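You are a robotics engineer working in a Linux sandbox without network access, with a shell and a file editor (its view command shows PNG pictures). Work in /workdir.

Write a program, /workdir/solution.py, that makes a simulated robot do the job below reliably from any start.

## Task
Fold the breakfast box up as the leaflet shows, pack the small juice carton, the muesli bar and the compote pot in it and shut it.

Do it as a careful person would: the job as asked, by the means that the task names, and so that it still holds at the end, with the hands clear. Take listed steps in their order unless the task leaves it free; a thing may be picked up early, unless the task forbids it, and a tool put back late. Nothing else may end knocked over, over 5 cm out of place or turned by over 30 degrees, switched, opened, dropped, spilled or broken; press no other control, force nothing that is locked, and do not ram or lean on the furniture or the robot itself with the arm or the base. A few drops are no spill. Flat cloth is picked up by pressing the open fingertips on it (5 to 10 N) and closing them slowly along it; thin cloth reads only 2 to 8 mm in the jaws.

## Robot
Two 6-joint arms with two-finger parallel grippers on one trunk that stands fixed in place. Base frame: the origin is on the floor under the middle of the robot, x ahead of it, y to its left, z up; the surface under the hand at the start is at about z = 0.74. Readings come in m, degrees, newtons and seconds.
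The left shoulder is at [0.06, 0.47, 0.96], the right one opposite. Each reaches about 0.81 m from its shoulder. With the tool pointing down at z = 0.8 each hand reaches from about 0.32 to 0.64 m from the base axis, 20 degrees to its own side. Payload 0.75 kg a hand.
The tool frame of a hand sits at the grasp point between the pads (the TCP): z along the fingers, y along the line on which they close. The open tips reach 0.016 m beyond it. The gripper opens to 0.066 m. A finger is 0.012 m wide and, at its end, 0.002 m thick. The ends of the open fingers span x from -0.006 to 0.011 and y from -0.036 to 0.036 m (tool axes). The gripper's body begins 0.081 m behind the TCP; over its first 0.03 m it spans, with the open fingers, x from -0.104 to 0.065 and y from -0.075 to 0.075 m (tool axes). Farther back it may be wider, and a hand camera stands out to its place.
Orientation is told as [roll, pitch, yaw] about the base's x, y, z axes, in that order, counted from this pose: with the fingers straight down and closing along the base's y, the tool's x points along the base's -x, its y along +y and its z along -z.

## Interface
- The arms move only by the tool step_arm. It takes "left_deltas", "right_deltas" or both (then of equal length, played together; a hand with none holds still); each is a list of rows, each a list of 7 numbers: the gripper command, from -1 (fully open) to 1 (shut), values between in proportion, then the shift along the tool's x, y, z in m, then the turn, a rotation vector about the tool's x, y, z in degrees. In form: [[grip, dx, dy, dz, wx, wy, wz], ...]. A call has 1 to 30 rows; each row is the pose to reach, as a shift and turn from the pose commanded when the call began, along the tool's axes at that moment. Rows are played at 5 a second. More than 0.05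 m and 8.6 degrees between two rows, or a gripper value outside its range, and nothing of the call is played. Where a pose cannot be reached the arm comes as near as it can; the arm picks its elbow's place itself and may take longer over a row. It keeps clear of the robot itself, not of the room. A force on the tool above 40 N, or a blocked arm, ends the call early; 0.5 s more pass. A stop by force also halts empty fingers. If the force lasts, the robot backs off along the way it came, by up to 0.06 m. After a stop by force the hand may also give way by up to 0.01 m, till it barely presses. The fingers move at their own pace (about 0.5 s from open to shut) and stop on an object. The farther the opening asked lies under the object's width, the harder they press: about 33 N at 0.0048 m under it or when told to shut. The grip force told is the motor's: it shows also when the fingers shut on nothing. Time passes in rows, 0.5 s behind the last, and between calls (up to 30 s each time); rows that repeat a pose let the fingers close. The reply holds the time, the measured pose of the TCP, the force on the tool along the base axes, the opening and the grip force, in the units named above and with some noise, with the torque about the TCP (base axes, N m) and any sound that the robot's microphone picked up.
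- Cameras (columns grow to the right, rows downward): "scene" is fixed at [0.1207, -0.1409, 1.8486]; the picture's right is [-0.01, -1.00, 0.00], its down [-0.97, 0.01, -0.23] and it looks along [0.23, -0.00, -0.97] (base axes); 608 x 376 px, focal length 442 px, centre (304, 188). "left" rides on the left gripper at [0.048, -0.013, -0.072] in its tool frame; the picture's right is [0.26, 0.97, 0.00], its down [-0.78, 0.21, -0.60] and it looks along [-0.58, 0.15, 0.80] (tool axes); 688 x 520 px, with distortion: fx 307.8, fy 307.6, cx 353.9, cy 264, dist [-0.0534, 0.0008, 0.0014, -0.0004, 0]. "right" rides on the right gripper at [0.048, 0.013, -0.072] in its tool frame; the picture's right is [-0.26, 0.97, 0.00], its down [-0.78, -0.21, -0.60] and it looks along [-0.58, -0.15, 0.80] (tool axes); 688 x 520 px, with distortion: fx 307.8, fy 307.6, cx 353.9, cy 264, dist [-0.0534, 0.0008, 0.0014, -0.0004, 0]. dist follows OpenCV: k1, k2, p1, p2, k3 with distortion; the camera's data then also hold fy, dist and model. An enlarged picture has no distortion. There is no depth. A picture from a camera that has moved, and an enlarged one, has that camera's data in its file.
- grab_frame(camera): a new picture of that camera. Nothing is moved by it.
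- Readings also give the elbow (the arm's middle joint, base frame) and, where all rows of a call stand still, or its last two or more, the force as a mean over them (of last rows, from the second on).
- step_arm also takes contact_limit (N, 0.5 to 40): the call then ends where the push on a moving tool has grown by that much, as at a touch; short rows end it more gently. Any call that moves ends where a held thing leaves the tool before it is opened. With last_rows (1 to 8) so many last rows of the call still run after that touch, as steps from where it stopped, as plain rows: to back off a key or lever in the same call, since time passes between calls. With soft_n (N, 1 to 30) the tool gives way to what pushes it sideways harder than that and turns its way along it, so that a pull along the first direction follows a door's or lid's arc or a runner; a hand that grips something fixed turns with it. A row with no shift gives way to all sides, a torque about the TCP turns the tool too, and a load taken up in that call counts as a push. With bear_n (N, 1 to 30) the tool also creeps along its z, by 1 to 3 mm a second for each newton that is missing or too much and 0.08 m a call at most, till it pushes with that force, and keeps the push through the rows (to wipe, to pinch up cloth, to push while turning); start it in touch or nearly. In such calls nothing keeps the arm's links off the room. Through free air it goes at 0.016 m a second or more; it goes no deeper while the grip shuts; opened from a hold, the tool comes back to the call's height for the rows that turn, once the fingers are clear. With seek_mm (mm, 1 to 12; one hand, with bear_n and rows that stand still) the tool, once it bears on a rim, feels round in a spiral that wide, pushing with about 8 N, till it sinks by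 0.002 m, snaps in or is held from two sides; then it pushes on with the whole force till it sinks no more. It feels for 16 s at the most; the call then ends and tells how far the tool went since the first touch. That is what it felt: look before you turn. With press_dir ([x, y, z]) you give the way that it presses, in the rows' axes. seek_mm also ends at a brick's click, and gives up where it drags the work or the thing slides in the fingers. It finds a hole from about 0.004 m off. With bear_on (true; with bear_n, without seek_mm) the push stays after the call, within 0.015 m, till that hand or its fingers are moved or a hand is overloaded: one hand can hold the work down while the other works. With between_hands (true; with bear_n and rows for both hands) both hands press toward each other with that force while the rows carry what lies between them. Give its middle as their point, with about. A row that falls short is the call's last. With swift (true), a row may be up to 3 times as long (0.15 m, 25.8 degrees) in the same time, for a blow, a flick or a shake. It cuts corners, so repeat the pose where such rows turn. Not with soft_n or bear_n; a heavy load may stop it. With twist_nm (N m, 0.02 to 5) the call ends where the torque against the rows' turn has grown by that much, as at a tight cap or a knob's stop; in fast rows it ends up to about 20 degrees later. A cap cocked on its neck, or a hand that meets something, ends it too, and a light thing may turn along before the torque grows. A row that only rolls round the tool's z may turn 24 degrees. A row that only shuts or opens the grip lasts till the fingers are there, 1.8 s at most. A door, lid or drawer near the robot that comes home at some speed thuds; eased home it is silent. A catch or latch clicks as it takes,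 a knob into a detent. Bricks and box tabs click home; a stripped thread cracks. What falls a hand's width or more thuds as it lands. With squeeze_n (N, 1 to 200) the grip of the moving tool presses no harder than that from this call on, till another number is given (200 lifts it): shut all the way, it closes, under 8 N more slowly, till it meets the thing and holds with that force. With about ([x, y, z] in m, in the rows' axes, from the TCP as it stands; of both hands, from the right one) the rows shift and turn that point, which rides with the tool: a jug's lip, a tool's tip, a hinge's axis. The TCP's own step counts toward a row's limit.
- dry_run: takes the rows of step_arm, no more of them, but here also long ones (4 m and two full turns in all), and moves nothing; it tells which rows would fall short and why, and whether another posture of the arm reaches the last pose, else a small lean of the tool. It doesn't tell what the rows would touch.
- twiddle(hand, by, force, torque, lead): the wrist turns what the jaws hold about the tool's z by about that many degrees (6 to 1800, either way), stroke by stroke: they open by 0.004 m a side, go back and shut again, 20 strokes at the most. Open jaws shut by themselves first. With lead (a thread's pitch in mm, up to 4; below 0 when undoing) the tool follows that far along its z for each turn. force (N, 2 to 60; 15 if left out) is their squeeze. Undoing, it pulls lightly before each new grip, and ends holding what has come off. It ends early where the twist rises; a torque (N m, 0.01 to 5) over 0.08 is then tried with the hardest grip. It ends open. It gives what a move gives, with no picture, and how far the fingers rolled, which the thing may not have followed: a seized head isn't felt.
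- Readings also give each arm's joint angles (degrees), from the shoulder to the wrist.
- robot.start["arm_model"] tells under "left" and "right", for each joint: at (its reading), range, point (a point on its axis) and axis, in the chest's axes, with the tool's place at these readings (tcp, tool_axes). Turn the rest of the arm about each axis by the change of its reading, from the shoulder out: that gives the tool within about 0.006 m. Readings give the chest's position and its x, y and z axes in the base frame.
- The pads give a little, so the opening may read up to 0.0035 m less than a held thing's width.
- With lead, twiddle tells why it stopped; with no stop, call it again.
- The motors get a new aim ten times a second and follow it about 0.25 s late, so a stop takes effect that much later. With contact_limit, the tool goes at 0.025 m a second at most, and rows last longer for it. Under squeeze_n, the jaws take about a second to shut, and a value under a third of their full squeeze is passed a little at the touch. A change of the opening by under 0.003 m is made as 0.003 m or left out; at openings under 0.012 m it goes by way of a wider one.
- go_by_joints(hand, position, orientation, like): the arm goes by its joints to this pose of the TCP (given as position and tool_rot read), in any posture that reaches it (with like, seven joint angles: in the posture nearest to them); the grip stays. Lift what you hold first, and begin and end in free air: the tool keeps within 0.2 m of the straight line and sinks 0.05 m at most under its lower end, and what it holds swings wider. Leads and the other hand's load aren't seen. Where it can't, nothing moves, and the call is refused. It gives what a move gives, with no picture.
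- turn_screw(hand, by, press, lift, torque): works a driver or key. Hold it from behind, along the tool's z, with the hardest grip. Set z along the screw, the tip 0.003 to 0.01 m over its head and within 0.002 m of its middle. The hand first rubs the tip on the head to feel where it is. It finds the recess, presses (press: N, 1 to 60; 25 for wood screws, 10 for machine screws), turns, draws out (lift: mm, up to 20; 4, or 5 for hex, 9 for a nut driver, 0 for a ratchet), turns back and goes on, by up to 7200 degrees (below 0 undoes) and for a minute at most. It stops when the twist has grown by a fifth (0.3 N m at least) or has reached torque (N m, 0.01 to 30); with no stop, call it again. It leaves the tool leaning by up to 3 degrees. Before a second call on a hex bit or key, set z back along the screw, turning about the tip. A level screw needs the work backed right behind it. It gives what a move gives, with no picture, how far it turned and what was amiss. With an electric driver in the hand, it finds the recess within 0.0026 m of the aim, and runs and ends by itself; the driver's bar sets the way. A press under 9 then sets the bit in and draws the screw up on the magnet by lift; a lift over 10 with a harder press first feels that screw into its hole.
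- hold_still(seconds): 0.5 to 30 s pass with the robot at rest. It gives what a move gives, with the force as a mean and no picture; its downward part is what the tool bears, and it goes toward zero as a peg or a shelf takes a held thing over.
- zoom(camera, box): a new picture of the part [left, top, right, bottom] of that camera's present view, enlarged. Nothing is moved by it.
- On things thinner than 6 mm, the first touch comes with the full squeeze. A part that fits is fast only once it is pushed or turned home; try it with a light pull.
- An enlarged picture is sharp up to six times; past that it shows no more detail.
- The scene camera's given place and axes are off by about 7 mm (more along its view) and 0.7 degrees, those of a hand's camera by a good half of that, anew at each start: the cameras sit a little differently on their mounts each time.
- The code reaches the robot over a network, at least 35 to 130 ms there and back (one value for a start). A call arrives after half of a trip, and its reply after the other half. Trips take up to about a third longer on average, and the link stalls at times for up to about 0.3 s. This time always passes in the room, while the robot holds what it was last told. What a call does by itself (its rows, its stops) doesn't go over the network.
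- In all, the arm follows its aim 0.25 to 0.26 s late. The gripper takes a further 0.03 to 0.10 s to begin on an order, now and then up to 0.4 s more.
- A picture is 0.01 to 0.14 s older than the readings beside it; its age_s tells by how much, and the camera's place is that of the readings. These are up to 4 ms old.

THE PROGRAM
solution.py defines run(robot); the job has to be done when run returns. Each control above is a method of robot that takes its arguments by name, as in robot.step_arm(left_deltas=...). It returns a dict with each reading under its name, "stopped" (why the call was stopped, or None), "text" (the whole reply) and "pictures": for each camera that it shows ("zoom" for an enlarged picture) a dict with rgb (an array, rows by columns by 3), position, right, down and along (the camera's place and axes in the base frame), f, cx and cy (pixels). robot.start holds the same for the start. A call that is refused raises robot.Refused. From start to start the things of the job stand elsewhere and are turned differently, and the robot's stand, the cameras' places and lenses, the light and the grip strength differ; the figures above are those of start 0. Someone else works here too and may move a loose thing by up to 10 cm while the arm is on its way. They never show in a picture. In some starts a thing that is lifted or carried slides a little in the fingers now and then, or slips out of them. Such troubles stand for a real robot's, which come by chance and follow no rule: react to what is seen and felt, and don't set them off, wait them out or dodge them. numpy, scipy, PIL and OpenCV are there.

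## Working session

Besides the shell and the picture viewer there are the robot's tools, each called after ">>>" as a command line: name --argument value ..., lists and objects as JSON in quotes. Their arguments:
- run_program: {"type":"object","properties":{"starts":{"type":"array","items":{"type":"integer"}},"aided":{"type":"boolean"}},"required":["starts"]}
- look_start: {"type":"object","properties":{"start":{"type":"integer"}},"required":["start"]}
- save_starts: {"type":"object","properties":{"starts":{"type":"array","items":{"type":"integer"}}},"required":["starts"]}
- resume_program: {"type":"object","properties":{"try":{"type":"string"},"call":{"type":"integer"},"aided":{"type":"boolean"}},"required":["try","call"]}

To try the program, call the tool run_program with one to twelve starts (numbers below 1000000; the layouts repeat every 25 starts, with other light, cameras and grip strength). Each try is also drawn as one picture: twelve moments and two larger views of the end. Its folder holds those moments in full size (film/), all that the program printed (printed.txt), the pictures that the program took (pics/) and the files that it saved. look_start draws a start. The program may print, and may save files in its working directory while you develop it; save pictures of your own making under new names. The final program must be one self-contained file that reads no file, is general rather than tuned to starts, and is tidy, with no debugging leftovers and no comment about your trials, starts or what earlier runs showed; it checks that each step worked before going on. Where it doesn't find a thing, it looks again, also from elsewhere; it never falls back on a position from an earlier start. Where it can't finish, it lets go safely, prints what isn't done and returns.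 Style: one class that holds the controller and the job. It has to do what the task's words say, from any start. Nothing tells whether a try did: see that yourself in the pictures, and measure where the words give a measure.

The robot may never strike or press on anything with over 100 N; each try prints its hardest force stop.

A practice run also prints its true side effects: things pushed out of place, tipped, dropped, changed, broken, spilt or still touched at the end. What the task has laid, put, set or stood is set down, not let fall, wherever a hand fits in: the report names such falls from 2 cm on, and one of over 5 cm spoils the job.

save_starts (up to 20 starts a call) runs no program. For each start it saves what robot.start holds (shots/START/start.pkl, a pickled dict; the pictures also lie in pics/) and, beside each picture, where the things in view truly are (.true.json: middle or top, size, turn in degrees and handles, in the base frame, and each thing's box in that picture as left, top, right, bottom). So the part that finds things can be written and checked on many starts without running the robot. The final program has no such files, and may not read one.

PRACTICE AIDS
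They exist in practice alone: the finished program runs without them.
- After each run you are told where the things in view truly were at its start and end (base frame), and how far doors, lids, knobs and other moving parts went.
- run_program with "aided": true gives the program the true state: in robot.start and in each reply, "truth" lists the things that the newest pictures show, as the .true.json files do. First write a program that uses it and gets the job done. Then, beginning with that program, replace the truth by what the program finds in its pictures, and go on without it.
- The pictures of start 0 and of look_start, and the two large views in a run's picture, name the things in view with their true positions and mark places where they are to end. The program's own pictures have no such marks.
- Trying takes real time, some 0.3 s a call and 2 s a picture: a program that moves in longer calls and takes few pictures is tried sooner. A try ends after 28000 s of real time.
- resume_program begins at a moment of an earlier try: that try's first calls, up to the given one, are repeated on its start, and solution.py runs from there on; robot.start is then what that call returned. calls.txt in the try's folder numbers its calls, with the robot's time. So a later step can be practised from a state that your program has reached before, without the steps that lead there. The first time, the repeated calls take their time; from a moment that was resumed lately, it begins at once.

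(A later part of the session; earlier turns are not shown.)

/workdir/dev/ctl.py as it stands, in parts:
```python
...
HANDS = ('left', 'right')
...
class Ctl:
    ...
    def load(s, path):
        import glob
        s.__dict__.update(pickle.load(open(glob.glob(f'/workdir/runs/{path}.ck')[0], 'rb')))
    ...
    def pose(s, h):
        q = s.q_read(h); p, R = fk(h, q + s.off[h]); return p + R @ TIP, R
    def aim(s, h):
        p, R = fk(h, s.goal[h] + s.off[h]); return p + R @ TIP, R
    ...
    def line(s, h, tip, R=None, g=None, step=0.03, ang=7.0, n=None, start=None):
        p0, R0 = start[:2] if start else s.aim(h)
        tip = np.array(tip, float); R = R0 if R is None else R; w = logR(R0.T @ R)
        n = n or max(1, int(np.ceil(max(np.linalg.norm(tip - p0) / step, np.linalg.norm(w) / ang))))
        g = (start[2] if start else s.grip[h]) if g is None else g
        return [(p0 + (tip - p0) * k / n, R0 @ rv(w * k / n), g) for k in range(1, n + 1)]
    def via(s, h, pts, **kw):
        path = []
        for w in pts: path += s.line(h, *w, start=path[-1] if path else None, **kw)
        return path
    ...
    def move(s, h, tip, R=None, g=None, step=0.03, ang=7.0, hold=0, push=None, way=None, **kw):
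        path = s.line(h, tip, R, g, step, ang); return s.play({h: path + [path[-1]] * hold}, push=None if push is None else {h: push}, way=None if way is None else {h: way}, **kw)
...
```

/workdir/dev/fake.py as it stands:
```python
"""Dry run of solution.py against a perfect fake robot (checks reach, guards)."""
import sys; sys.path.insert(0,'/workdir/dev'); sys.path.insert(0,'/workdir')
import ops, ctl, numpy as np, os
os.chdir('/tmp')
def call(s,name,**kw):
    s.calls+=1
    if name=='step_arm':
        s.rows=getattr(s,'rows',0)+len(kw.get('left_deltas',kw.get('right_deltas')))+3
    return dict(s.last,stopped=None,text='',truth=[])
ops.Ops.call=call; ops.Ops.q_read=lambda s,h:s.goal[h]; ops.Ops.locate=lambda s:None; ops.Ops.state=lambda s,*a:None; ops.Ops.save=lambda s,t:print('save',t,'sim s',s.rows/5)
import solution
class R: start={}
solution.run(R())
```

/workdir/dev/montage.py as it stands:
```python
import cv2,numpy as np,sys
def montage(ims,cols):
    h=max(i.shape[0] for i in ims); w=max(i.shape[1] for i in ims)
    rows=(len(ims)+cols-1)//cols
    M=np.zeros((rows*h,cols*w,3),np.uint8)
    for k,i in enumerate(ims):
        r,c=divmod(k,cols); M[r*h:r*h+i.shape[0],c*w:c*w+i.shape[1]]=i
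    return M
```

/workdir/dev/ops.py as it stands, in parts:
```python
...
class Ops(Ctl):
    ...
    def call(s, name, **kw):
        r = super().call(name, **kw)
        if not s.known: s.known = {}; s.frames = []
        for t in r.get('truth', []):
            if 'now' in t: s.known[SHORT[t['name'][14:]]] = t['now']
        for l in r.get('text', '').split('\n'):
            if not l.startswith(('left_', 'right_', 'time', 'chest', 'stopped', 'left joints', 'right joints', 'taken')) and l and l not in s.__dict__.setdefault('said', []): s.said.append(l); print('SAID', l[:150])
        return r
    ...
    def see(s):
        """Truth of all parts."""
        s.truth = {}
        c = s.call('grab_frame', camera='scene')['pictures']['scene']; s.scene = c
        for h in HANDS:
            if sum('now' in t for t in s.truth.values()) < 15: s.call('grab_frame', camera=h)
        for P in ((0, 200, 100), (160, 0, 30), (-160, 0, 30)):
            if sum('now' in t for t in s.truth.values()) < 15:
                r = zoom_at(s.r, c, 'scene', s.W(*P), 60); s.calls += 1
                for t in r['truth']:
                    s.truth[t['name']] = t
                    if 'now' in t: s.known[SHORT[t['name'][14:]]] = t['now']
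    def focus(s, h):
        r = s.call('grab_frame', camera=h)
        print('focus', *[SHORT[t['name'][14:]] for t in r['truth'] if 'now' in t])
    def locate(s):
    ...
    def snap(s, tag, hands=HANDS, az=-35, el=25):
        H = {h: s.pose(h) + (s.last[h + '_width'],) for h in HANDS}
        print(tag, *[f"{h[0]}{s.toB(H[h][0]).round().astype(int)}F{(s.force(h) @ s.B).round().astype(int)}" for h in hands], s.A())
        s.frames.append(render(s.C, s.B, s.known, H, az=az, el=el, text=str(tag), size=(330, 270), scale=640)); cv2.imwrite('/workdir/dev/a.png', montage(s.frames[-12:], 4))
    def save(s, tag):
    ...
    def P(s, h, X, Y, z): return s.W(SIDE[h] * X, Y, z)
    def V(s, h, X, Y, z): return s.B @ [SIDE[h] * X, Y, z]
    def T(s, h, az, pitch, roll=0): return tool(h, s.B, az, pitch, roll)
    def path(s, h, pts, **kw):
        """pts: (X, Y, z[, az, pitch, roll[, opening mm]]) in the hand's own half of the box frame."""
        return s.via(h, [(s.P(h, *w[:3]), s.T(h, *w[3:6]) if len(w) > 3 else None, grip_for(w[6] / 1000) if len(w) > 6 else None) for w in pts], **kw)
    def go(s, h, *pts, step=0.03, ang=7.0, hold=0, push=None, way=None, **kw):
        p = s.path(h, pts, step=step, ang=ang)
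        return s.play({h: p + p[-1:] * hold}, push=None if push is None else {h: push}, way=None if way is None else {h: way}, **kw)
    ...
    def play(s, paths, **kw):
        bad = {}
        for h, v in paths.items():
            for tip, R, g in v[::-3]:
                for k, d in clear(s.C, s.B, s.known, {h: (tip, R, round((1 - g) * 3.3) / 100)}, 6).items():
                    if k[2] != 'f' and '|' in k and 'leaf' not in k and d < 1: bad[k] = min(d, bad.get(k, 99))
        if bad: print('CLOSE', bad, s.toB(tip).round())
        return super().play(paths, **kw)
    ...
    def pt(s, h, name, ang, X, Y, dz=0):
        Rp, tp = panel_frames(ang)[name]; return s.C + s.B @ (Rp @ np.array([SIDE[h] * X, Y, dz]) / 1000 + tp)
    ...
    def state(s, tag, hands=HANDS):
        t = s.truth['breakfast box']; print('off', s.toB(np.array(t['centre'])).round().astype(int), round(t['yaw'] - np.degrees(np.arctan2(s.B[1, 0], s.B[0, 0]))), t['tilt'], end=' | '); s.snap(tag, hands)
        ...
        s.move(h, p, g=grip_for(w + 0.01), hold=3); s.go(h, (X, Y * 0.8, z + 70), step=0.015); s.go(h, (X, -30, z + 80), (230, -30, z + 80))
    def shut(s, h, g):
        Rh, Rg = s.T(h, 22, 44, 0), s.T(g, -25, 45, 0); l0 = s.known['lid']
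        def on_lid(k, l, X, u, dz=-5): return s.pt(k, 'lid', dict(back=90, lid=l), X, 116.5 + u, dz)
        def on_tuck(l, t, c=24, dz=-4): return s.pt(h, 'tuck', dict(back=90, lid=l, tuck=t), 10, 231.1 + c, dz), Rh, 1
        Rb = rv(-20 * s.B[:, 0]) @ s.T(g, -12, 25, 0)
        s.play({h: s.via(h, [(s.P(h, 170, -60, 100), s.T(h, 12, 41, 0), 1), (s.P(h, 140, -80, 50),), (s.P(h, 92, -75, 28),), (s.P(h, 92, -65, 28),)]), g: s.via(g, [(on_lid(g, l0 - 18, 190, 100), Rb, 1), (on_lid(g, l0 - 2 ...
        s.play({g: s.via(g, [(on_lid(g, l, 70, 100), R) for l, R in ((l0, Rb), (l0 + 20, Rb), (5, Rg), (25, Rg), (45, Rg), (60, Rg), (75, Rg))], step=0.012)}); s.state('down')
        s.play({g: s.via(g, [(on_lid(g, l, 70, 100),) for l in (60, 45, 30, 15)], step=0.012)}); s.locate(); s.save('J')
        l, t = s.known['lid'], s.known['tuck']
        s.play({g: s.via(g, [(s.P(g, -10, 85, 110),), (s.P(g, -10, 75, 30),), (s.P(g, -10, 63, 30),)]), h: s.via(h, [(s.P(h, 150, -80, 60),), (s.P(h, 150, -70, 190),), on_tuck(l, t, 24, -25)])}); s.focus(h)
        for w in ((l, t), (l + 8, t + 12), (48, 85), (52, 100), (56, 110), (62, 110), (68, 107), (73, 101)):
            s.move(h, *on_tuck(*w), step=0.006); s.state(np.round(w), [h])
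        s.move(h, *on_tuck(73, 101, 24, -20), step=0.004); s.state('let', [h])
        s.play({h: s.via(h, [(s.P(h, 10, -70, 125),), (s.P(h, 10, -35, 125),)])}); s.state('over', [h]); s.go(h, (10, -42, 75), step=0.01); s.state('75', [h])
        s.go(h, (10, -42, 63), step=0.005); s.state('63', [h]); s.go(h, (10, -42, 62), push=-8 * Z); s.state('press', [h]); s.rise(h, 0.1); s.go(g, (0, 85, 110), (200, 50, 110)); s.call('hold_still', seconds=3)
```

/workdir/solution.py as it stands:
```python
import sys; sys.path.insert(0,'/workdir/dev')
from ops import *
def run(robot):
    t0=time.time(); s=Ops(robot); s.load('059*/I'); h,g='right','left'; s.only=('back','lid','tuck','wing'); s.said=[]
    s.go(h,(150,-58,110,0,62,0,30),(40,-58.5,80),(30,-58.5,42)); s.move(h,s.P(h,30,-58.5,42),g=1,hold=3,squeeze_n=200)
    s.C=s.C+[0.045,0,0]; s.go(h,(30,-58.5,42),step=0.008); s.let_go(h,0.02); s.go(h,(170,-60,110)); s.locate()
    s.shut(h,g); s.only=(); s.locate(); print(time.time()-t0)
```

```bash
cd /workdir && python - <<'E'
p='dev/ops.py'; t=open(p).read()
t=t[:t.index("    def shut(s, h, g):")]+'''    def shut(s, h, g):
        Rh, Rg = s.T(h, 25, 42, 0), s.T(g, -25, 45, 0); l0 = s.known['lid']
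        def on_lid(k, l, X, u, dz=-5): return s.pt(k, 'lid', dict(back=90, lid=l), X, 116.5 + u, dz)
        def on_tuck(l, t, c=38, dz=-4): return s.pt(h, 'tuck', dict(back=90, lid=l, tuck=t), 0, 231.1 + c, dz), Rh, 1
        Rb = rv(-20 * s.B[:, 0]) @ s.T(g, -12, 25, 0)
        s.play({h: s.via(h, [(s.P(h, 170, -80, 110), Rh, 1)]), g: s.via(g, [(on_lid(g, l0 - 18, 190, 100), Rb, 1), (on_lid(g, l0 - 22, 60, 100),)])}); s.focus(h)
        s.play({g: s.via(g, [(on_lid(g, l, X, 100), R) for l, X, R in ((l0, 50, Rb), (l0 + 20, 20, Rb), (5, 5, Rg), (25, 5, Rg))], step=0.012)}); s.state('25')
        s.play({g: s.via(g, [(on_lid(g, l, 5, u),) for l, u in ((35, 92), (45, 80))], step=0.012)}); s.state('45')
        s.play({g: s.via(g, [(on_lid(g, l, 5, u),) for l, u in ((52, 70), (54, 55))], step=0.012)}); s.state('54'); s.locate()
        l, t = s.known['lid'], s.known['tuck']
        s.play({h: s.via(h, [(s.P(h, 120, -100, 130),), on_tuck(l, t, 38, -20)])}); s.focus(h)
        for w in ((l, t + 5), (54, 85), (54, 100), (54, 112), (54, 122)):
            s.move(h, *on_tuck(*w), step=0.006); s.state(np.round(w))
        for l, t in ((62, 120), (68, 117), (74, 112)):
            s.play({h: s.line(h, *on_tuck(l, t, 38 if l < 70 else 30), n=3), g: s.line(g, on_lid(g, l, 5, 55), n=3)}); s.state(l)
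        s.move(h, s.aim(h)[0] + s.V(h, 0.005, -0.03, 0.005), step=0.004); s.state('let')
        s.play({g: s.via(g, [(on_lid(g, l, 5, 55),) for l in (80, 85, 89)], step=0.004)}); s.state('89')
        s.go(h, (0, -80, 100), (0, -40, 100, 10, 50, 0), (0, -42, 68)); s.go(h, (0, -42, 63), push=-8 * Z); s.state('press'); s.play({k: s.line(k, s.aim(k)[0] + 0.06 * Z) for k in HANDS}); s.call('hold_still', seconds=5); s.state('free')
'''
open(p,'w').write(t)
E
sed -i 's/(40,-58.5,80),(30,-58.5,42)); s.move(h,s.P(h,30,-58.5,42)/(20,-58.5,80),(5,-58.5,44)); s.move(h,s.P(h,5,-58.5,44)/; s/s.go(h,(30,-58.5,42)/s.go(h,(5,-58.5,44)/' solution.py; python dev/fake.py 2>&1 | tail -8 | cut -c1-200
```

```text
CLOSE {'l.rail|lid': -1, 'l.rail|tuck': -1, 'l.rail|Lwing': 0, 'l.mount|Lwing': 0, 'l.body|Lwing': 0} [ -5.   6. 112.]
focus
CLOSE {'l.rail|lid': -1, 'l.rail|tuck': -1, 'l.rail|Lwing': 0, 'l.mount|Lwing': 0, 'l.body|Lwing': -1} [-5. 12. 89.]
CLOSE {'l.rail|lid': -1, 'l.rail|tuck': 0, 'l.rail|Lwing': 0, 'l.mount|Lwing': 0, 'l.body|Lwing': -1} [-5.  9. 84.]
CLOSE {'l.rail|lid': -1, 'l.rail|Lwing': 0, 'l.mount|Lwing': 0, 'l.body|Lwing': -1} [-5.  7. 79.]
CLOSE {'l.rail|lid': -1, 'l.rail|Lwing': -1, 'l.mount|Lwing': -1, 'l.body|Lwing': -1} [-5.  5. 73.]
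CLOSE {'l.rail|tuck': -1} [ -0. -42. 123.]
1.1104581356048584
```

>>> resume_program --try "059_start14" --call 470 --aided true

```text
start 14: the program crashed; ended at 792 s after 45 calls; force stops 0; side effects: takeaway flap is still touched; tk bar was dropped, not set down; muesli bar was let fall 5 cm into its place; picture: runs/061_start14/film.png
truly, at the start (base frame, m): breakfast box middle [0.292, 0.058, 0.741], turned -88.0 degrees; small juice carton middle [0.486, -0.257, 0.756], turned 114.0 degrees; breakfast box inside top [0.296, 0.058, 0.742], turned -88.0 degrees; muesli bar middle [0.459, 0.269, 0.749], turned 77.0 degrees; compote pot middle [0.666, -0.156, 0.757], turned 39.0 degrees; breakfast box right outer wall middle [0.297, -0.077, 0.741], turned to 0.0 degrees (shut 90.0, open 0.0); breakfast box right wall top middle [0.298, -0.108, 0.741], turned to 0.0 degrees (shut 90.0, open 0.0); breakfast box left outer wall middle [0.288, 0.193, 0.741], turned to 0.0 degrees (shut 90.0, open 0.0); breakfast box right inner wall middle [0.299, -0.139, 0.741], turned to 0.0 degrees (shut 90.0, open 0.0); breakfast box right front ear middle [0.211, -0.074, 0.741], turned to -0.0 degrees (shut 90.0, open 0.0); breakfast box left back ear middle [0.374, 0.19, 0.741], turned to 0.0 degrees (shut 90.0, open 0.0); breakfast box left wall top middle [0.287, 0.224, 0.741], turned to 0.0 degrees (shut 90.0, open 0.0); breakfast box left inner wall middle [0.286, 0.255, 0.741], turned to 0.0 degrees (shut 90.0, open 0.0); breakfast box right back ear middle [0.383, -0.069, 0.741], turned to 0.0 degrees (shut 90.0, open 0.0); breakfast box left front ear middle [0.202, 0.184, 0.741], turned to -0.0 degrees (shut 90.0, open 0.0); breakfast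 box back wall middle [0.38, 0.061, 0.741], turned to -0.0 degrees (shut 90.0, open 0.0)
truly, at the end (base frame, m): muesli bar middle [0.333, 0.45, 0.749], turned -180.0 degrees; breakfast box tuck flap middle [0.304, -0.006, 0.843], turned to 50.8 degrees (shut 90.0, open 0.0); breakfast box lid middle [0.378, -0.003, 0.826], turned to 60.5 degrees (shut 90.0, open 0.0); breakfast box left lid wing middle [0.362, 0.089, 0.808], turned to 101.8 degrees (shut 90.0, open 0.0); breakfast box right lid wing middle [0.37, -0.097, 0.808], turned to 100.9 degrees (shut 90.0, open 0.0); breakfast box left wall top middle [0.367, 0.1, 0.799], turned to 89.6 degrees (shut 90.0, open 0.0); breakfast box back wall middle [0.429, -0.001, 0.77], turned to 91.2 degrees (shut 90.0, open 0.0); breakfast box right wall top middle [0.376, -0.107, 0.799], turned to 95.3 degrees (shut 90.0, open 0.0); breakfast box right inner wall middle [0.376, -0.104, 0.77], turned to 84.3 degrees (shut 90.0, open 0.0); breakfast box right outer wall middle [0.376, -0.109, 0.77], turned to 89.6 degrees (shut 90.0, open 0.0); leaflet middle [0.717, 0.123, 0.873], turned -87.0 degrees
truly, parts that move: breakfast box right outer wall turns from 90 (shut) to 0 (open) degrees: 0 at the start, 0 to 89.6 on the way, 89.6 at the end; breakfast box right wall top turns from 90 (shut) to 0 (open) degrees: 0 at the start, 0 to 95.4 on the way, 95.3 at the end; breakfast box left outer wall turns from 90 (shut) to 0 (open) degrees: 0 at the start, 0 to 89.6 on the way, 89.6 at the end; breakfast box right inner wall turns from 90 (shut) to 0 (open) degrees: 0 at the start, 0 to 84.4 on the way, 84.3 at the end; breakfast box right front ear turns from 90 (shut) to 0 (open) degrees: -0 at the start, -0 to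 -0 on the way, -0 at the end; breakfast box left back ear turns from 90 (shut) to 0 (open) degrees: 0 at the start, 0 to 89.5 on the way, 89.5 at the end; breakfast box left wall top turns from 90 (shut) to 0 (open) degrees: 0 at the start, 0 to 89.7 on the way, 89.6 at the end; breakfast box left inner wall turns from 90 (shut) to 0 (open) degrees: 0 at the start, 0 to 90.5 on the way, 90.5 at the end
63
off [ 0 -1  1] 0 0 | 45 l[ -5   6 117]F[2 2 5] r[171 -85 106]F[-5  8 -6] Lwing 102 Rwing 101 back 91 lid 44 tuck 63
off [ 0 -1  1] 0 0 | 54 l[-3 12 93]F[-9 -9  4] r[171 -85 106]F[-4  8 -5] Lwing 102 Rwing 101 back 91 lid 56 tuck 63
box [  0.3709  -0.0041 -87.8057] tilt 0 Lwing 102 Rwing 101 back 91 lid 56 tuck 63
focus lid tuck back Ltop front Rwing Lout Rtop Rout
off [0 0 1] 0 0 | [56. 68.] l[-3 14 93]F[ -8 -10   3] r[  1 -77  97]F[ 7 -3  4] Lwing 102 Rwing 101 back 91 lid 57 tuck 66
off [0 0 1] 0 0 | [54 85] l[-3 14 92]F[-8 -9  4] r[  1 -70  93]F[ 6 -5  4] Lwing 102 Rwing 101 back 91 lid 57 tuck 76
off [0 0 1] 0 0 | [ 54 100] l[-4 14 92]F[-7 -9  3] r[  0 -63  87]F[ 6 -5  4] Lwing 102 Rwing 101 back 91 lid 58 tuck 87
off [0 0 1] 0 0 | [ 54 112] l[-4 14 92]F[-8 -9  3] r[  0 -57  83]F[ 7 -6  5] Lwing 102 Rwing 101 back 91 lid 58 tuck 98
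off [-1  1  1] 0 0 | [ 54 122] l[-5 15 92]F[-8 -8  2] r[ -2 -52  82]F[ 9 -6  5] Lwing 102 Rwing 101 back 91 lid 58 tuck 103
off [-1  2  1] 0 0 | 62 l[-5 13 88]F[11 13 -2] r[ -3 -56  70]F[-2 -1  5] Lwing 102 Rwing 101 back 91 lid 62 tuck 101
CLOSE {'r.rail|lid': -1, 'r.rail|tuck': 0} [-5.  9. 84.]
off [-1  2  1] 0 0 | 68 l[-5 14 87]F[5 8 7] r[ -5 -57  65]F[ 1 -2 13] Lwing 102 Rwing 101 back 90 lid 64 tuck 99
CLOSE {'r.rail|lid': -1, 'r.rail|tuck': -1, 'r.rail|Rwing': 0} [-5.  7. 79.]
off [-1  2  1] 0 0 | 74 l[-5 14 87]F[-4  1 13] r[ -4 -57  65]F[ 2  0 15] Lwing 102 Rwing 101 back 90 lid 63 tuck 99
off [-1  1  1] 0 0 | let l[-5  8 76]F[1 4 5] r[  7 -88  59]F[-8  6 -8] Lwing 102 Rwing 101 back 91 lid 75 tuck 64
off [-1  1  1] 0 0 | 89 l[-5  6 66]F[1 3 8] r[  6 -88  59]F[-8  5 -7] Lwing 102 Rwing 101 back 91 lid 86 tuck 58
off [-2  1  1] 0 0 | press l[-1  0 65]F[2 3 7] r[  1 -47  64]F[14 -8 24] Lwing 102 Rwing 101 back 91 lid 88 tuck 41
off [-1  0  1] 1 0 | free l[ -5   0 118]F[ 1 -1 -6] r[  1 -46 116]F[ 0  0 -7] Lwing 102 Rwing 101 back 91 lid 60 tuck 51
Traceback (most recent call last):
  File "solution.py", line 7, in run
    s.shut(h,g); s.only=(); s.locate(); print(time.time()-t0)
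                            ~~~~~~~~^^
  File "/workdir/dev/ops.py", line 36, in locate
    t = s.truth['breakfast box']; C = np.r_[t['centre'][:2], 0.74]; yaw = t['yaw']
        ~~~~~~~^^^^^^^^^^^^^^^^^
KeyError: 'breakfast box'
```

```bash
cd /workdir && python - <<'E'
p='dev/ops.py'; t=open(p).read()
a=t.index("        for w in ((l, t + 5), (54, 85)"); b=t.index("        s.go(h, (0, -80, 100)")
t=t[:a]+'''        s.play({h: s.via(h, [on_tuck(*w) for w in ((l, t + 5), (54, 85), (54, 100), (54, 112), (54, 122))], step=0.008)}); s.state('122')
        s.move(h, *on_tuck(54, 122), push=s.V(h, 0, 4, 0)); s.state('122+')
        for l, t in ((62, 118), (68, 114), (74, 108)):
            s.play({h: s.line(h, *on_tuck(l, t, np.interp(l, [62, 68, 74], [38, 34, 24])), n=3), g: s.line(g, on_lid(g, l + 2, 5, 55), n=3)}, push={h: s.V(h, 0, 4, 0), g: -3 * Z}); s.state(l)
        s.move(h, s.pose(h)[0] + s.V(h, 0.005, -0.03, 0.008), step=0.005); s.state('let')
        s.play({g: s.via(g, [(on_lid(g, l, 5, 55),) for l in (80, 85, 89)], step=0.004)}, push={g: -3 * Z}); s.state('89')
'''+t[b:]
t=t.replace("Rh, Rg = s.T(h, 25, 42, 0)","Rh, Rg = s.T(h, 25, 48, 0)").replace("tuck=t), 0, 231.1 + c, dz)","tuck=t), 15, 231.1 + c, dz)").replace("s.state('54'); s.locate()","s.state('54')")
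open(p,'w').write(t)
E
sed -i 's/s.only=(); s.locate();/s.only=(); s.see(); print(s.A());/' solution.py; python dev/fake.py 2>&1 | tail -2 | cut -c1-200
```

```text
        ~~~~~~~~~~~~~~~~~~~~~~~~~~~~~~~~~~~~^^^^^^^^^^^^
KeyError: 'pictures'
```

>>> resume_program --try "059_start14" --call 470 --aided true

```text
start 14: the program ran to its end; ended at 788 s after 35 calls; force stops 0; side effects: tk bar was dropped, not set down; muesli bar was let fall 5 cm into its place; picture: runs/062_start14/film.png
truly, at the start (base frame, m): breakfast box middle [0.292, 0.058, 0.741], turned -88.0 degrees; small juice carton middle [0.486, -0.257, 0.756], turned 114.0 degrees; breakfast box inside top [0.296, 0.058, 0.742], turned -88.0 degrees; muesli bar middle [0.459, 0.269, 0.749], turned 77.0 degrees; compote pot middle [0.666, -0.156, 0.757], turned 39.0 degrees; breakfast box right outer wall middle [0.297, -0.077, 0.741], turned to 0.0 degrees (shut 90.0, open 0.0); breakfast box right wall top middle [0.298, -0.108, 0.741], turned to 0.0 degrees (shut 90.0, open 0.0); breakfast box left outer wall middle [0.288, 0.193, 0.741], turned to 0.0 degrees (shut 90.0, open 0.0); breakfast box right inner wall middle [0.299, -0.139, 0.741], turned to 0.0 degrees (shut 90.0, open 0.0); breakfast box right front ear middle [0.211, -0.074, 0.741], turned to -0.0 degrees (shut 90.0, open 0.0); breakfast box left back ear middle [0.374, 0.19, 0.741], turned to 0.0 degrees (shut 90.0, open 0.0); breakfast box left wall top middle [0.287, 0.224, 0.741], turned to 0.0 degrees (shut 90.0, open 0.0); breakfast box left inner wall middle [0.286, 0.255, 0.741], turned to 0.0 degrees (shut 90.0, open 0.0); breakfast box right back ear middle [0.383, -0.069, 0.741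], turned to 0.0 degrees (shut 90.0, open 0.0); breakfast box left front ear middle [0.202, 0.184, 0.741], turned to -0.0 degrees (shut 90.0, open 0.0); breakfast box back wall middle [0.38, 0.061, 0.741], turned to -0.0 degrees (shut 90.0, open 0.0)
truly, at the end (base frame, m): breakfast box middle [0.302, -0.02, 0.741], turned -51.0 degrees; small juice carton middle [0.271, -0.015, 0.758], turned -58.0 degrees; muesli bar middle [0.333, 0.45, 0.749], turned -180.0 degrees; breakfast box lid middle [0.349, 0.019, 0.856], turned to -2.0 degrees (shut 90.0, open 0.0); breakfast box tuck flap middle [0.336, 0.008, 0.931], turned to 49.2 degrees (shut 90.0, open 0.0); breakfast box right lid wing middle [0.392, -0.067, 0.859], turned to 101.1 degrees (shut 90.0, open 0.0); breakfast box back wall middle [0.347, 0.018, 0.77], turned to 89.8 degrees (shut 90.0, open 0.0); breakfast box left lid wing middle [0.274, 0.078, 0.859], turned to 101.8 degrees (shut 90.0, open 0.0); breakfast box right wall top middle [0.368, -0.1, 0.799], turned to 95.4 degrees (shut 90.0, open 0.0); breakfast box front wall middle [0.257, -0.056, 0.77], turned to 90.5 degrees (shut 90.0, open 0.0); breakfast box right inner wall middle [0.366, -0.098, 0.77], turned to 84.3 degrees (shut 90.0, open 0.0); breakfast box right back ear middle [0.393, -0.079, 0.768], turned to 89.5 degrees (shut 90.0, open 0.0); breakfast box right outer wall middle [0.369, -0.102, 0.77], turned to 89.6 degrees (shut 90.0, open 0.0); breakfast box left wall top middle [0.236, 0.061, 0.799], turned to 89.6 degrees (shut 90.0, open 0.0); breakfast box left inner wall middle [0.238, 0.059, 0.77], turned to 90.5 degrees (shut 90.0, open 0.0); breakfast box left back ear middle [0.262, 0.081, 0.768], turned to 89.5 degrees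 (shut 90.0, open 0.0)
truly, parts that move: breakfast box right outer wall turns from 90 (shut) to 0 (open) degrees: 0 at the start, 0 to 89.6 on the way, 89.6 at the end; breakfast box right wall top turns from 90 (shut) to 0 (open) degrees: 0 at the start, 0 to 95.4 on the way, 95.4 at the end; breakfast box left outer wall turns from 90 (shut) to 0 (open) degrees: 0 at the start, 0 to 89.6 on the way, 89.6 at the end; breakfast box right inner wall turns from 90 (shut) to 0 (open) degrees: 0 at the start, 0 to 84.4 on the way, 84.3 at the end; breakfast box right front ear turns from 90 (shut) to 0 (open) degrees: -0 at the start, -0 to 89.5 on the way, 89.5 at the end; breakfast box left back ear turns from 90 (shut) to 0 (open) degrees: 0 at the start, 0 to 89.5 on the way, 89.5 at the end; breakfast box left wall top turns from 90 (shut) to 0 (open) degrees: 0 at the start, 0 to 89.7 on the way, 89.6 at the end; breakfast box left inner wall turns from 90 (shut) to 0 (open) degrees: 0 at the start, 0 to 90.5 on the way, 90.5 at the end
 -84 106]F[-5  9 -5] Lwing 102 Rwing 101 back 91 lid 27 tuck 63
CLOSE {'l.rail|lid': -1, 'l.rail|tuck': 0, 'l.rail|Lwing': -1} [ -5.   6. 112.]
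off [ -4 -25   1] 12 0 | 54 l[-6 16 93]F[-9 -8  4] r[171 -84 106]F[-4  9 -4] Lwing 102 Rwing 101 back 91 lid 30 tuck 63
focus lid tuck back Rwing Rtop Lwing Rin Rout front Ltop Rfear
off [-11 -53   1] 22 0 | 122 l[-6 16 92]F[-7 -8  2] r[ 16 -47  82]F[ 6 -4  4] Lwing 102 Rwing 101 back 91 lid 3 tuck 61
off [-11 -53   1] 22 0 | 122+ l[-6 16 92]F[-8 -7  4] r[ 20 -34  83]F[-2  2 -4] Lwing 102 Rwing 101 back 91 lid 3 tuck 61
CLOSE {'l.rail|lid': -1, 'l.rail|tuck': -1, 'l.rail|Lwing': -1, 'l.cam|lid': -1, 'l.cam|tuck': -1, 'l.mount|lid': 0, 'l.mount|Lwing': -1, 'l.body|lid': 0, 'l.body|tuck': -1, 'l.body|Lwing': -1} [-5. 11. 87.]
off [-11 -53   1] 22 0 | 62 l[-8 12 82]F[2 4 3] r[ 20 -41  70]F[0 1 1] Lwing 102 Rwing 101 back 91 lid 9 tuck 60
CLOSE {'l.rail|lid': -1, 'l.rail|tuck': -1, 'l.rail|Lwing': -1, 'l.cam|lid': -1, 'l.cam|tuck': -1, 'l.mount|lid': 0, 'l.mount|Lwing': 0, 'l.body|lid': -1, 'l.body|tuck': -1, 'l.body|Lwing': 0} [-5.  9. 82.]
off [-11 -55   1] 22 0 | 68 l[-9 10 78]F[2 4 4] r[ 20 -45  64]F[-1  0  3] Lwing 102 Rwing 101 back 91 lid 11 tuck 60
CLOSE {'l.rail|lid': -1, 'l.rail|tuck': -1, 'l.rail|Lwing': -1, 'l.cam|lid': -1, 'l.cam|tuck': -1, 'l.mount|Lwing': 0, 'l.body|lid': -1, 'l.body|tuck': -1, 'l.body|Lwing': 0} [-5.  6. 77.]
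off [ -9 -64   1] 18 0 | 74 l[-7  2 69]F[2 4 4] r[ 21 -50  62]F[-5  4 -4] Lwing 102 Rwing 101 back 91 lid 7 tuck 60
off [ -9 -64   1] 18 0 | let l[-7  2 69]F[1 3 4] r[ 25 -85  66]F[-9  5 -7] Lwing 102 Rwing 101 back 91 lid 7 tuck 60
CLOSE {'l.rail|lid': -1, 'l.rail|Lwing': -1, 'l.cam|lid': -1, 'l.cam|tuck': -1, 'l.mount|lid': -1, 'l.mount|Lwing': -1, 'l.body|lid': -1, 'l.body|tuck': -1, 'l.body|Lwing': -1} [-5.  5. 73.]
off [ -9 -65   1] 18 0 | 89 l[-9  2 55]F[2 3 4] r[ 25 -85  66]F[-9  6 -7] Lwing 102 Rwing 101 back 91 lid 9 tuck 60
CLOSE {'r.rail|Rwing': -1, 'r.rail|tuck': 0} [ 13. -80.  85.]
CLOSE {'r.rail|Rwing': -1} [ -0. -42.  63.]
off [ 12 -71   1] 37 0 | press l[-7 -2 52]F[2 2 3] r[  4 -53  44]F[ 0 -1  3] Lwing 102 Rwing 124 back 89 tuck 64
CLOSE {'l.rail|tuck': -1, 'r.rail|tuck': -1} [ -0. -42. 123.]
off [ 13 -72   1] 37 0 | free l[ -5   1 119]F[-1 -1 -8] r[  1 -48 115]F[-2  0 -7] Lwing 102 Rwing 101 back 90 lid -2 tuck 49
Lbear 90 Lfear 90 Lin 90 Lout 90 Ltop 90 Lwing 102 Rbear 90 Rfear 90 Rin 84 Rout 90 Rtop 95 Rwing 101 back 90 front 90 lid -2 tuck 49
190.2766592502594
```

```bash
cd /workdir && python - <<'E'
p='dev/ops.py'; t=open(p).read()
t=t.replace("[(s.P(h, 170, -80, 110), Rh, 1)]), g:","[(s.P(h, 150, -75, 110), s.T(h, 22, 48, 0), 1), (s.P(h, 65, -75, 40),), (s.P(h, 60, -62, 36),)]), g:")
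t=t.replace("[(s.P(h, 120, -100, 130),), on_tuck(l, t, 38, -20)]","[(s.P(h, 125, -80, 50),), (s.P(h, 125, -100, 130),), on_tuck(l, t, 38, -20)]")
t=t.replace("s.state('54')\n","s.state('54'); s.locate()\n")
t=t.replace("        s.truth = {}\n        c = s.call('grab_frame', camera='scene')","        s.truth = {k: v for k, v in s.truth.items() if k == 'breakfast box'}\n        c = s.call('grab_frame', camera='scene')")
open(p,'w').write(t)
E
sed -i 's/ops.Ops.locate=/ops.Ops.see=ops.Ops.locate=/' dev/fake.py; python dev/fake.py 2>&1 | tail -2 | cut -c1-200
```

```text
Lbear 90 Lfear 90 Lin 90 Lout 90 Ltop 90 Lwing 102 Rbear 90 Rfear 90 Rin 84 Rout 90 Rtop 96 Rwing 101 back 89 front 90 lid -34 tuck 64
0.9609289169311523
```

>>> resume_program --try "059_start14" --call 470 --aided true

```text
start 14: the program ran to its end; ended at 790 s after 41 calls; force stops 0; side effects: tk bar was dropped, not set down; muesli bar was let fall 5 cm into its place; picture: runs/063_start14/film.png
truly, at the start (base frame, m): breakfast box middle [0.292, 0.058, 0.741], turned -88.0 degrees; small juice carton middle [0.486, -0.257, 0.756], turned 114.0 degrees; breakfast box inside top [0.296, 0.058, 0.742], turned -88.0 degrees; muesli bar middle [0.459, 0.269, 0.749], turned 77.0 degrees; compote pot middle [0.666, -0.156, 0.757], turned 39.0 degrees; breakfast box right outer wall middle [0.297, -0.077, 0.741], turned to 0.0 degrees (shut 90.0, open 0.0); breakfast box right wall top middle [0.298, -0.108, 0.741], turned to 0.0 degrees (shut 90.0, open 0.0); breakfast box left outer wall middle [0.288, 0.193, 0.741], turned to 0.0 degrees (shut 90.0, open 0.0); breakfast box right inner wall middle [0.299, -0.139, 0.741], turned to 0.0 degrees (shut 90.0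, open 0.0); breakfast box right front ear middle [0.211, -0.074, 0.741], turned to -0.0 degrees (shut 90.0, open 0.0); breakfast box left back ear middle [0.374, 0.19, 0.741], turned to 0.0 degrees (shut 90.0, open 0.0); breakfast box left wall top middle [0.287, 0.224, 0.741], turned to 0.0 degrees (shut 90.0, open 0.0); breakfast box left inner wall middle [0.286, 0.255, 0.741], turned to 0.0 degrees (shut 90.0, open 0.0); breakfast box right back ear middle [0.383, -0.069, 0.741], turned to 0.0 degrees (shut 90.0, open 0.0); breakfast box left front ear middle [0.202, 0.184, 0.741], turned to -0.0 degrees (shut 90.0, open 0.0); breakfast box back wall middle [0.38, 0.061, 0.741], turned to -0.0 degrees (shut 90.0, open 0.0)
truly, at the end (base frame, m): muesli bar middle [0.333, 0.45, 0.749], turned -180.0 degrees; breakfast box lid middle [0.334, 0.0, 0.799], turned to 88.5 degrees (shut 90.0, open 0.0); breakfast box tuck flap middle [0.281, -0.021, 0.774], turned to 91.1 degrees (shut 90.0, open 0.0); breakfast box front wall middle [0.279, -0.022, 0.77], turned to 89.4 degrees (shut 90.0, open 0.0); breakfast box back wall middle [0.388, 0.022, 0.77], turned to 91.0 degrees (shut 90.0, open 0.0); breakfast box right wall top middle [0.372, -0.096, 0.799], turned to 95.4 degrees (shut 90.0, open 0.0); breakfast box right lid wing middle [0.367, -0.087, 0.778], turned to 100.9 degrees (shut 90.0, open 0.0); breakfast box left wall top middle [0.295, 0.096, 0.799], turned to 89.6 degrees (shut 90.0, open 0.0); breakfast box left lid wing middle [0.297, 0.086, 0.778], turned to 101.5 degrees (shut 90.0, open 0.0); breakfast box right inner wall middle [0.371, -0.094, 0.77], turned to 84.3 degrees (shut 90.0, open 0.0); breakfast box right outer wall middle [0.373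, -0.098, 0.77], turned to 89.6 degrees (shut 90.0, open 0.0); breakfast box left inner wall middle [0.296, 0.094, 0.77], turned to 90.5 degrees (shut 90.0, open 0.0); breakfast box left outer wall middle [0.294, 0.099, 0.77], turned to 89.6 degrees (shut 90.0, open 0.0); leaflet middle [0.717, 0.123, 0.873], turned -87.0 degrees
truly, parts that move: breakfast box right outer wall turns from 90 (shut) to 0 (open) degrees: 0 at the start, 0 to 89.6 on the way, 89.6 at the end; breakfast box right wall top turns from 90 (shut) to 0 (open) degrees: 0 at the start, 0 to 95.4 on the way, 95.4 at the end; breakfast box left outer wall turns from 90 (shut) to 0 (open) degrees: 0 at the start, 0 to 89.6 on the way, 89.6 at the end; breakfast box right inner wall turns from 90 (shut) to 0 (open) degrees: 0 at the start, 0 to 84.4 on the way, 84.3 at the end; breakfast box right front ear turns from 90 (shut) to 0 (open) degrees: -0 at the start, -0 to 89.5 on the way, 89.5 at the end; breakfast box left back ear turns from 90 (shut) to 0 (open) degrees: 0 at the start, 0 to 89.5 on the way, 89.5 at the end; breakfast box left wall top turns from 90 (shut) to 0 (open) degrees: 0 at the start, 0 to 89.7 on the way, 89.6 at the end; breakfast box left inner wall turns from 90 (shut) to 0 (open) degrees: 0 at the start, 0 to 90.5 on the way, 90.5 at the end
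box [  0.372   -0.0042 -87.8859] tilt 0 Lwing 102 Rwing 101 back 89 lid -33 tuck 63
focus Rfear Lwing front Rin Rout Rtop lid tuck back Ltop Lin
CLOSE {'l.rail|tuck': 0} [-58. 136. 120.]
off [0 0 1] 0 0 | 25 l[ -5  20 144]F[12 14 -4] r[ 61 -68  28]F[ 6 -5  3] Lwing 102 Rwing 101 back 91 lid 24 tuck 63
off [0 0 1] 0 0 | 45 l[ -5  12 121]F[3 4 7] r[ 61 -69  28]F[ 5 -5  3] Lwing 102 Rwing 101 back 91 lid 38 tuck 62
off [ -3 -18   1] 13 0 | 54 l[-5 16 93]F[-9 -9  5] r[ 61 -69  28]F[ 5 -5  4] Lwing 102 Rwing 101 back 91 lid 38 tuck 53
box [  0.3541  -0.0022 -75.4244] tilt 0 Lwing 102 Rwing 101 back 91 lid 38 tuck 53
focus lid tuck back Lwing Rwing Ltop front Rtop Lin Lout Rout
off [0 0 1] 0 0 | 122 l[ 5 36 92]F[-7 -5  4] r[ 13 -49  82]F[ 6 -8  5] Lwing 102 Rwing 101 back 91 lid 37 tuck 105
off [0 0 1] 0 0 | 122+ l[ 5 36 92]F[-7 -3  4] r[ 14 -46  83]F[ 2 -5  4] Lwing 102 Rwing 101 back 91 lid 36 tuck 108
off [-6 -9  1] 8 0 | 62 l[-7 25 88]F[11 11  2] r[ 15 -50  70]F[-2 -2  2] Lwing 102 Rwing 101 back 91 lid 41 tuck 114
off [ -6 -10   1] 8 0 | 68 l[-7 22 87]F[ 3  7 10] r[ 16 -53  62]F[-1 -2  2] Lwing 102 Rwing 101 back 91 lid 45 tuck 114
off [ -6 -10   1] 8 0 | 74 l[-7 19 82]F[ 2  7 15] r[ 18 -57  59]F[-6  6 -8] Lwing 102 Rwing 101 back 91 lid 55 tuck 114
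off [ -7 -19   1] 7 0 | let l[-7  6 72]F[3 4 6] r[ 22 -92  63]F[-7  7 -6] Lwing 102 Rwing 101 back 91 lid 75 tuck 100
off [ -7 -19   1] 7 0 | 89 l[-5  1 64]F[-1  0 12] r[ 23 -92  63]F[-7  7 -6] Lwing 102 Rwing 101 back 91 lid 89 tuck 91
off [ -7 -19   1] 7 0 | press l[-4 -1 63]F[0 1 9] r[ -2 -47  60]F[ 8 -8 21] Lwing 102 Rwing 101 back 91 lid 91 tuck 88
off [ -7 -19   1] 7 0 | free l[ -5   0 120]F[ 5  3 -6] r[  1 -47 116]F[ 0  0 -6] Lwing 102 Rwing 101 back 91 lid 88 tuck 91
Lbear 90 Lfear 90 Lin 90 Lout 90 Ltop 90 Lwing 102 Rbear 90 Rfear 90 Rin 84 Rout 90 Rtop 95 Rwing 101 back 91 front 89 lid 88 tuck 91
191.0813353061676
```

```bash
cd /workdir; ls runs/041_start14 runs/038*; for r in 038_start10 039_start14 041_start14 043_start14 049_start14 053_start14 055_start14; do echo "== $r"; cat runs/$r/solution.py 2>/dev/null | tail -n +4 | cut -c1-420; done
```

```text
runs/038_start10:
B.ck
calls.txt
film
film.png
pics
printed.txt
solution.py

runs/038_start18:
B.ck
calls.txt
film
film.png
pics
printed.txt
solution.py

runs/038_start22:
B.ck
calls.txt
film
film.png
pics
printed.txt
solution.py

runs/041_start14:
C.ck
D.ck
E.ck
F.ck
calls.txt
film
film.png
pics
printed.txt
solution.py
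== 038_start10
    s=Ops(robot); h='right'
    t=thing(robot.start,'breakfast box'); s.C=np.array(t['centre']); s.C[2]=0.74; s.B=Rz(t['yaw'])
    s.calibrate(); s.locate(); s.truth.update({t['name']:t for t in robot.start['truth'] if 'breakfast' not in t['name']})
    for a in (('right','small juice carton',[0.30,-0.45],0),('right','compote pot',[0.44,-0.45],10),('left','muesli bar',[0.33,0.45],0)):
        try: s.carry(*a)
        except Exception as e: print('carry',e)
    s.drag('left',40,20,[0.285,0],-90); s.go('left',(200,0,110)); s.locate()
    s.state=lambda *a: print(a[0],s.A())
    s.fly(h,129,82,40,0,90,-90,66)
    s.pry(h,s.P(h,158.3,82,0),s.V(h,1,0,0),top=44); s.locate()
    s.wall('back',(0.40,-0.02),-90); s.locate(); s.save('B')
    s.play({h:s.arc(h,s.P(h,240,-82,80),s.T(h,0,90,-90),-1,height=0.82)}); s.go(h,(129,-82,60))
    s.pry(h,s.P(h,158.3,-82,0),s.V(h,1,0,0),top=40); s.locate()
    s.wall('front',(0.39,0.0),-90); s.locate(); s.save('C')
== 039_start14
    s=Ops(robot); s.load('022*/A'); h='right'
    s.fly(h,129,82,40,0,90,-90,66); s.locate()
    s.pry(h,s.P(h,158.3,82,0),s.V(h,1,0,0),top=44); s.locate()
    s.wall('back',(0.40,-0.02),-90); s.locate(); s.rise('left'); s.save('B')
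    s.play({h:s.arc(h,s.P(h,240,-82,80),s.T(h,0,90,-90),-1,height=0.82)}); s.go(h,(129,-82,60))
    s.pry(h,s.P(h,158.3,-82,0),s.V(h,1,0,0),top=40); s.locate()
    s.wall('front',(0.39,0.0),-90); s.rise('left'); s.locate(); s.save('C')
== 041_start14
    s=Ops(robot); s.load('039*/B'); h='right'; s.locate()
    s.pry(h,s.P(h,158.3,-82,0),s.V(h,1,0,0),top=40); s.locate()
    s.wall('front',(0.39,0.0),-90); s.rise('left'); s.locate(); s.save('C')
    for h,g in (('left','right'),('right','left')):
        s.grab_front(g); s.locate()
        if h=='left':
            p,R=s.aim(g); C,B=np.array([0.38,0,0.74]),Rz(-90); s.move(g,C+B@s.B.T@(p-s.C),B@s.B.T@R,step=0.01,ang=3); s.C,s.B=C,B; s.locate()
        s.only=('back','front',h[0].upper())
        for sy in (-1,1): s.ear(h,sy)
        s.go(h,(230,0,110))
        if h=='left': s.let_go(g); s.go(g,(200,-40,120))
    s.locate(); s.save('D')
    s.pry(h,s.P(h,226,0,0),s.V(h,1,0,0),top=36,Rv=s.T(h,0,90,90))
    s.raise_side(h); s.locate(); s.save('E')
    s.roll_side(h); s.rise(h,0.07); s.state('up',[h]); s.save('F')
== 043_start14
    t0=time.time(); s=Ops(robot); s.load('041*/C'); s.go('left',(220,-10,90))
    for h,g in (('left','right'),('right','left')):
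        s.grab_front(g)
        if h=='left':
            p,R=s.aim(g); C,B=np.array([0.38,0,0.74]),Rz(-90); s.move(g,C+B@s.B.T@(p-s.C),B@s.B.T@R,step=0.01,ang=3); s.C,s.B=C,B; s.locate()
        s.only=('back','front',h[0].upper())
        s.ear(h,1); s.ear(h,-1) if h=='right' else s.ear(h,-1,155,20)
        s.go(h,(230,-20,90))
        if h=='left': s.let_go(g); s.go(g,(200,-40,120))
    s.locate(); s.save('D'); assert s.known['Rbear']>75
    s.pry(h,s.P(h,226,-10,0),s.V(h,1,0,0),top=36,Rv=s.T(h,0,90,90))
    s.raise_side(h); s.erect(h,s.T(h,0,20,90)); s.save('E')
    s.roll_side(h); s.rise(h,0.07); s.state('up',[h]); s.save('F'); print(time.time()-t0)
== 049_start14
    t0=time.time(); s=Ops(robot); s.load('043*/E'); h,g='right','left'; s.only=('back','Rin','Rout','Rtop')
    s.play({h: s.swing(h, *s.fork(h,185,-20,60,42,0))}); s.focus(h)
    s.play({h: s.via(h,[s.fork(h,*w) for w in ((145,-20,64,42,3),(118,-20,70,42,6),(95,-20,70,42,10))],step=0.01)})
    s.iron(h)
    ok=s.roll_side(h); s.move(h,*s.fork(h,112,-30,80,90,21,30)); s.state('up',[h]); s.focus(h); s.save('F'); print(ok,time.time()-t0)
== 053_start14
    t0=time.time(); s=Ops(robot); s.load('049*/F'); h,g='right','left'
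    s.go(h,(200,-40,110),(300,-40,110)); s.let_go(g); s.go(g,(200,-40,120)); h,g=g,h
    s.only=('back','front','L'); s.locate()
    s.pry(h,s.P(h,226,-25,0),s.V(h,1,0,0),top=36,Rv=s.T(h,0,90,90)); s.play({h:s.swing(h,*s.fork(h,262,-20,40,42,0))}); s.locate(); s.grab_front(g); s.focus(h); s.save("F2"); s.only=('back','Lin','Lout','Ltop')
    s.raise_side(h); s.iron(h); ok=s.roll_side(h); s.move(h,*s.fork(h,112,-30,80,90,21,30)); s.go(h,(200,-40,110)); s.only=(); s.locate(); s.save('G'); print(ok,time.time()-t0)
== 055_start14
    t0=time.time(); s=Ops(robot); s.load('053*/F2'); h,g='left','right'; s.only=('back','Lin','Lout','Ltop')
    s.raise_side(h); s.iron(h); ok=s.roll_side(h); s.move(h,*s.fork(h,112,-30,80,90,21,30)); s.go(h,(200,-40,110))
    if not ok: return
    s.C=np.array([0.34,0,0.74]); s.B=Rz(-90); s.move(g,s.P(g,40,-58.5,33),s.T(g,0,62,0),step=0.01); s.only=(); s.locate(); s.save('G')
    h,g='right','left'; s.only=('back','lid','tuck','wing')
    s.grab_lid(g); s.let_go(h); s.go(h,(200,-40,120)); s.tuck(h); s.wing(h)
    s.let_go(g,0.04,0.115); s.wing(g); s.wing_off(h); s.pin(h)
    s.play({g:s.via(g,[s.wing_at(g,176,34,0,l) for l in (-20,-40,-55,-70)],step=0.01)}); s.state('rev'); s.play({g:s.via(g,[s.wing_at(g,176,34,0,l) for l in (-55,-42)],step=0.01)}); s.wing_off(g,-42)
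    s.go(h,(100,-35,80),(200,-40,110)); s.only=(); s.locate(); s.save('H'); print(time.time()-t0)
```

```bash
cd /workdir && ls shots/0 shots/0/pics; python - <<'E'
import sys; sys.path.insert(0,'dev')
from montage import *
import pickle
ims=[]
for k in range(25):
    d=pickle.load(open(f'shots/{k}/start.pkl','rb')); i=d['pictures']['scene']['rgb'][:,:,::-1]
    i=cv2.resize((255*(i/255.)**0.8).astype(np.uint8),None,fx=0.62,fy=0.62,interpolation=cv2.INTER_AREA); cv2.putText(i,str(k),(3,14),0,0.5,(0,255,255),1); ims.append(i)
cv2.imwrite('dev/a.png',montage(ims,5))
E
```

```text
shots/0:
pics
start.pkl

shots/0/pics:
000_left.json
000_left.png
000_left.true.json
000_right.json
000_right.png
000_right.true.json
000_scene.json
000_scene.png
000_scene.true.json
```

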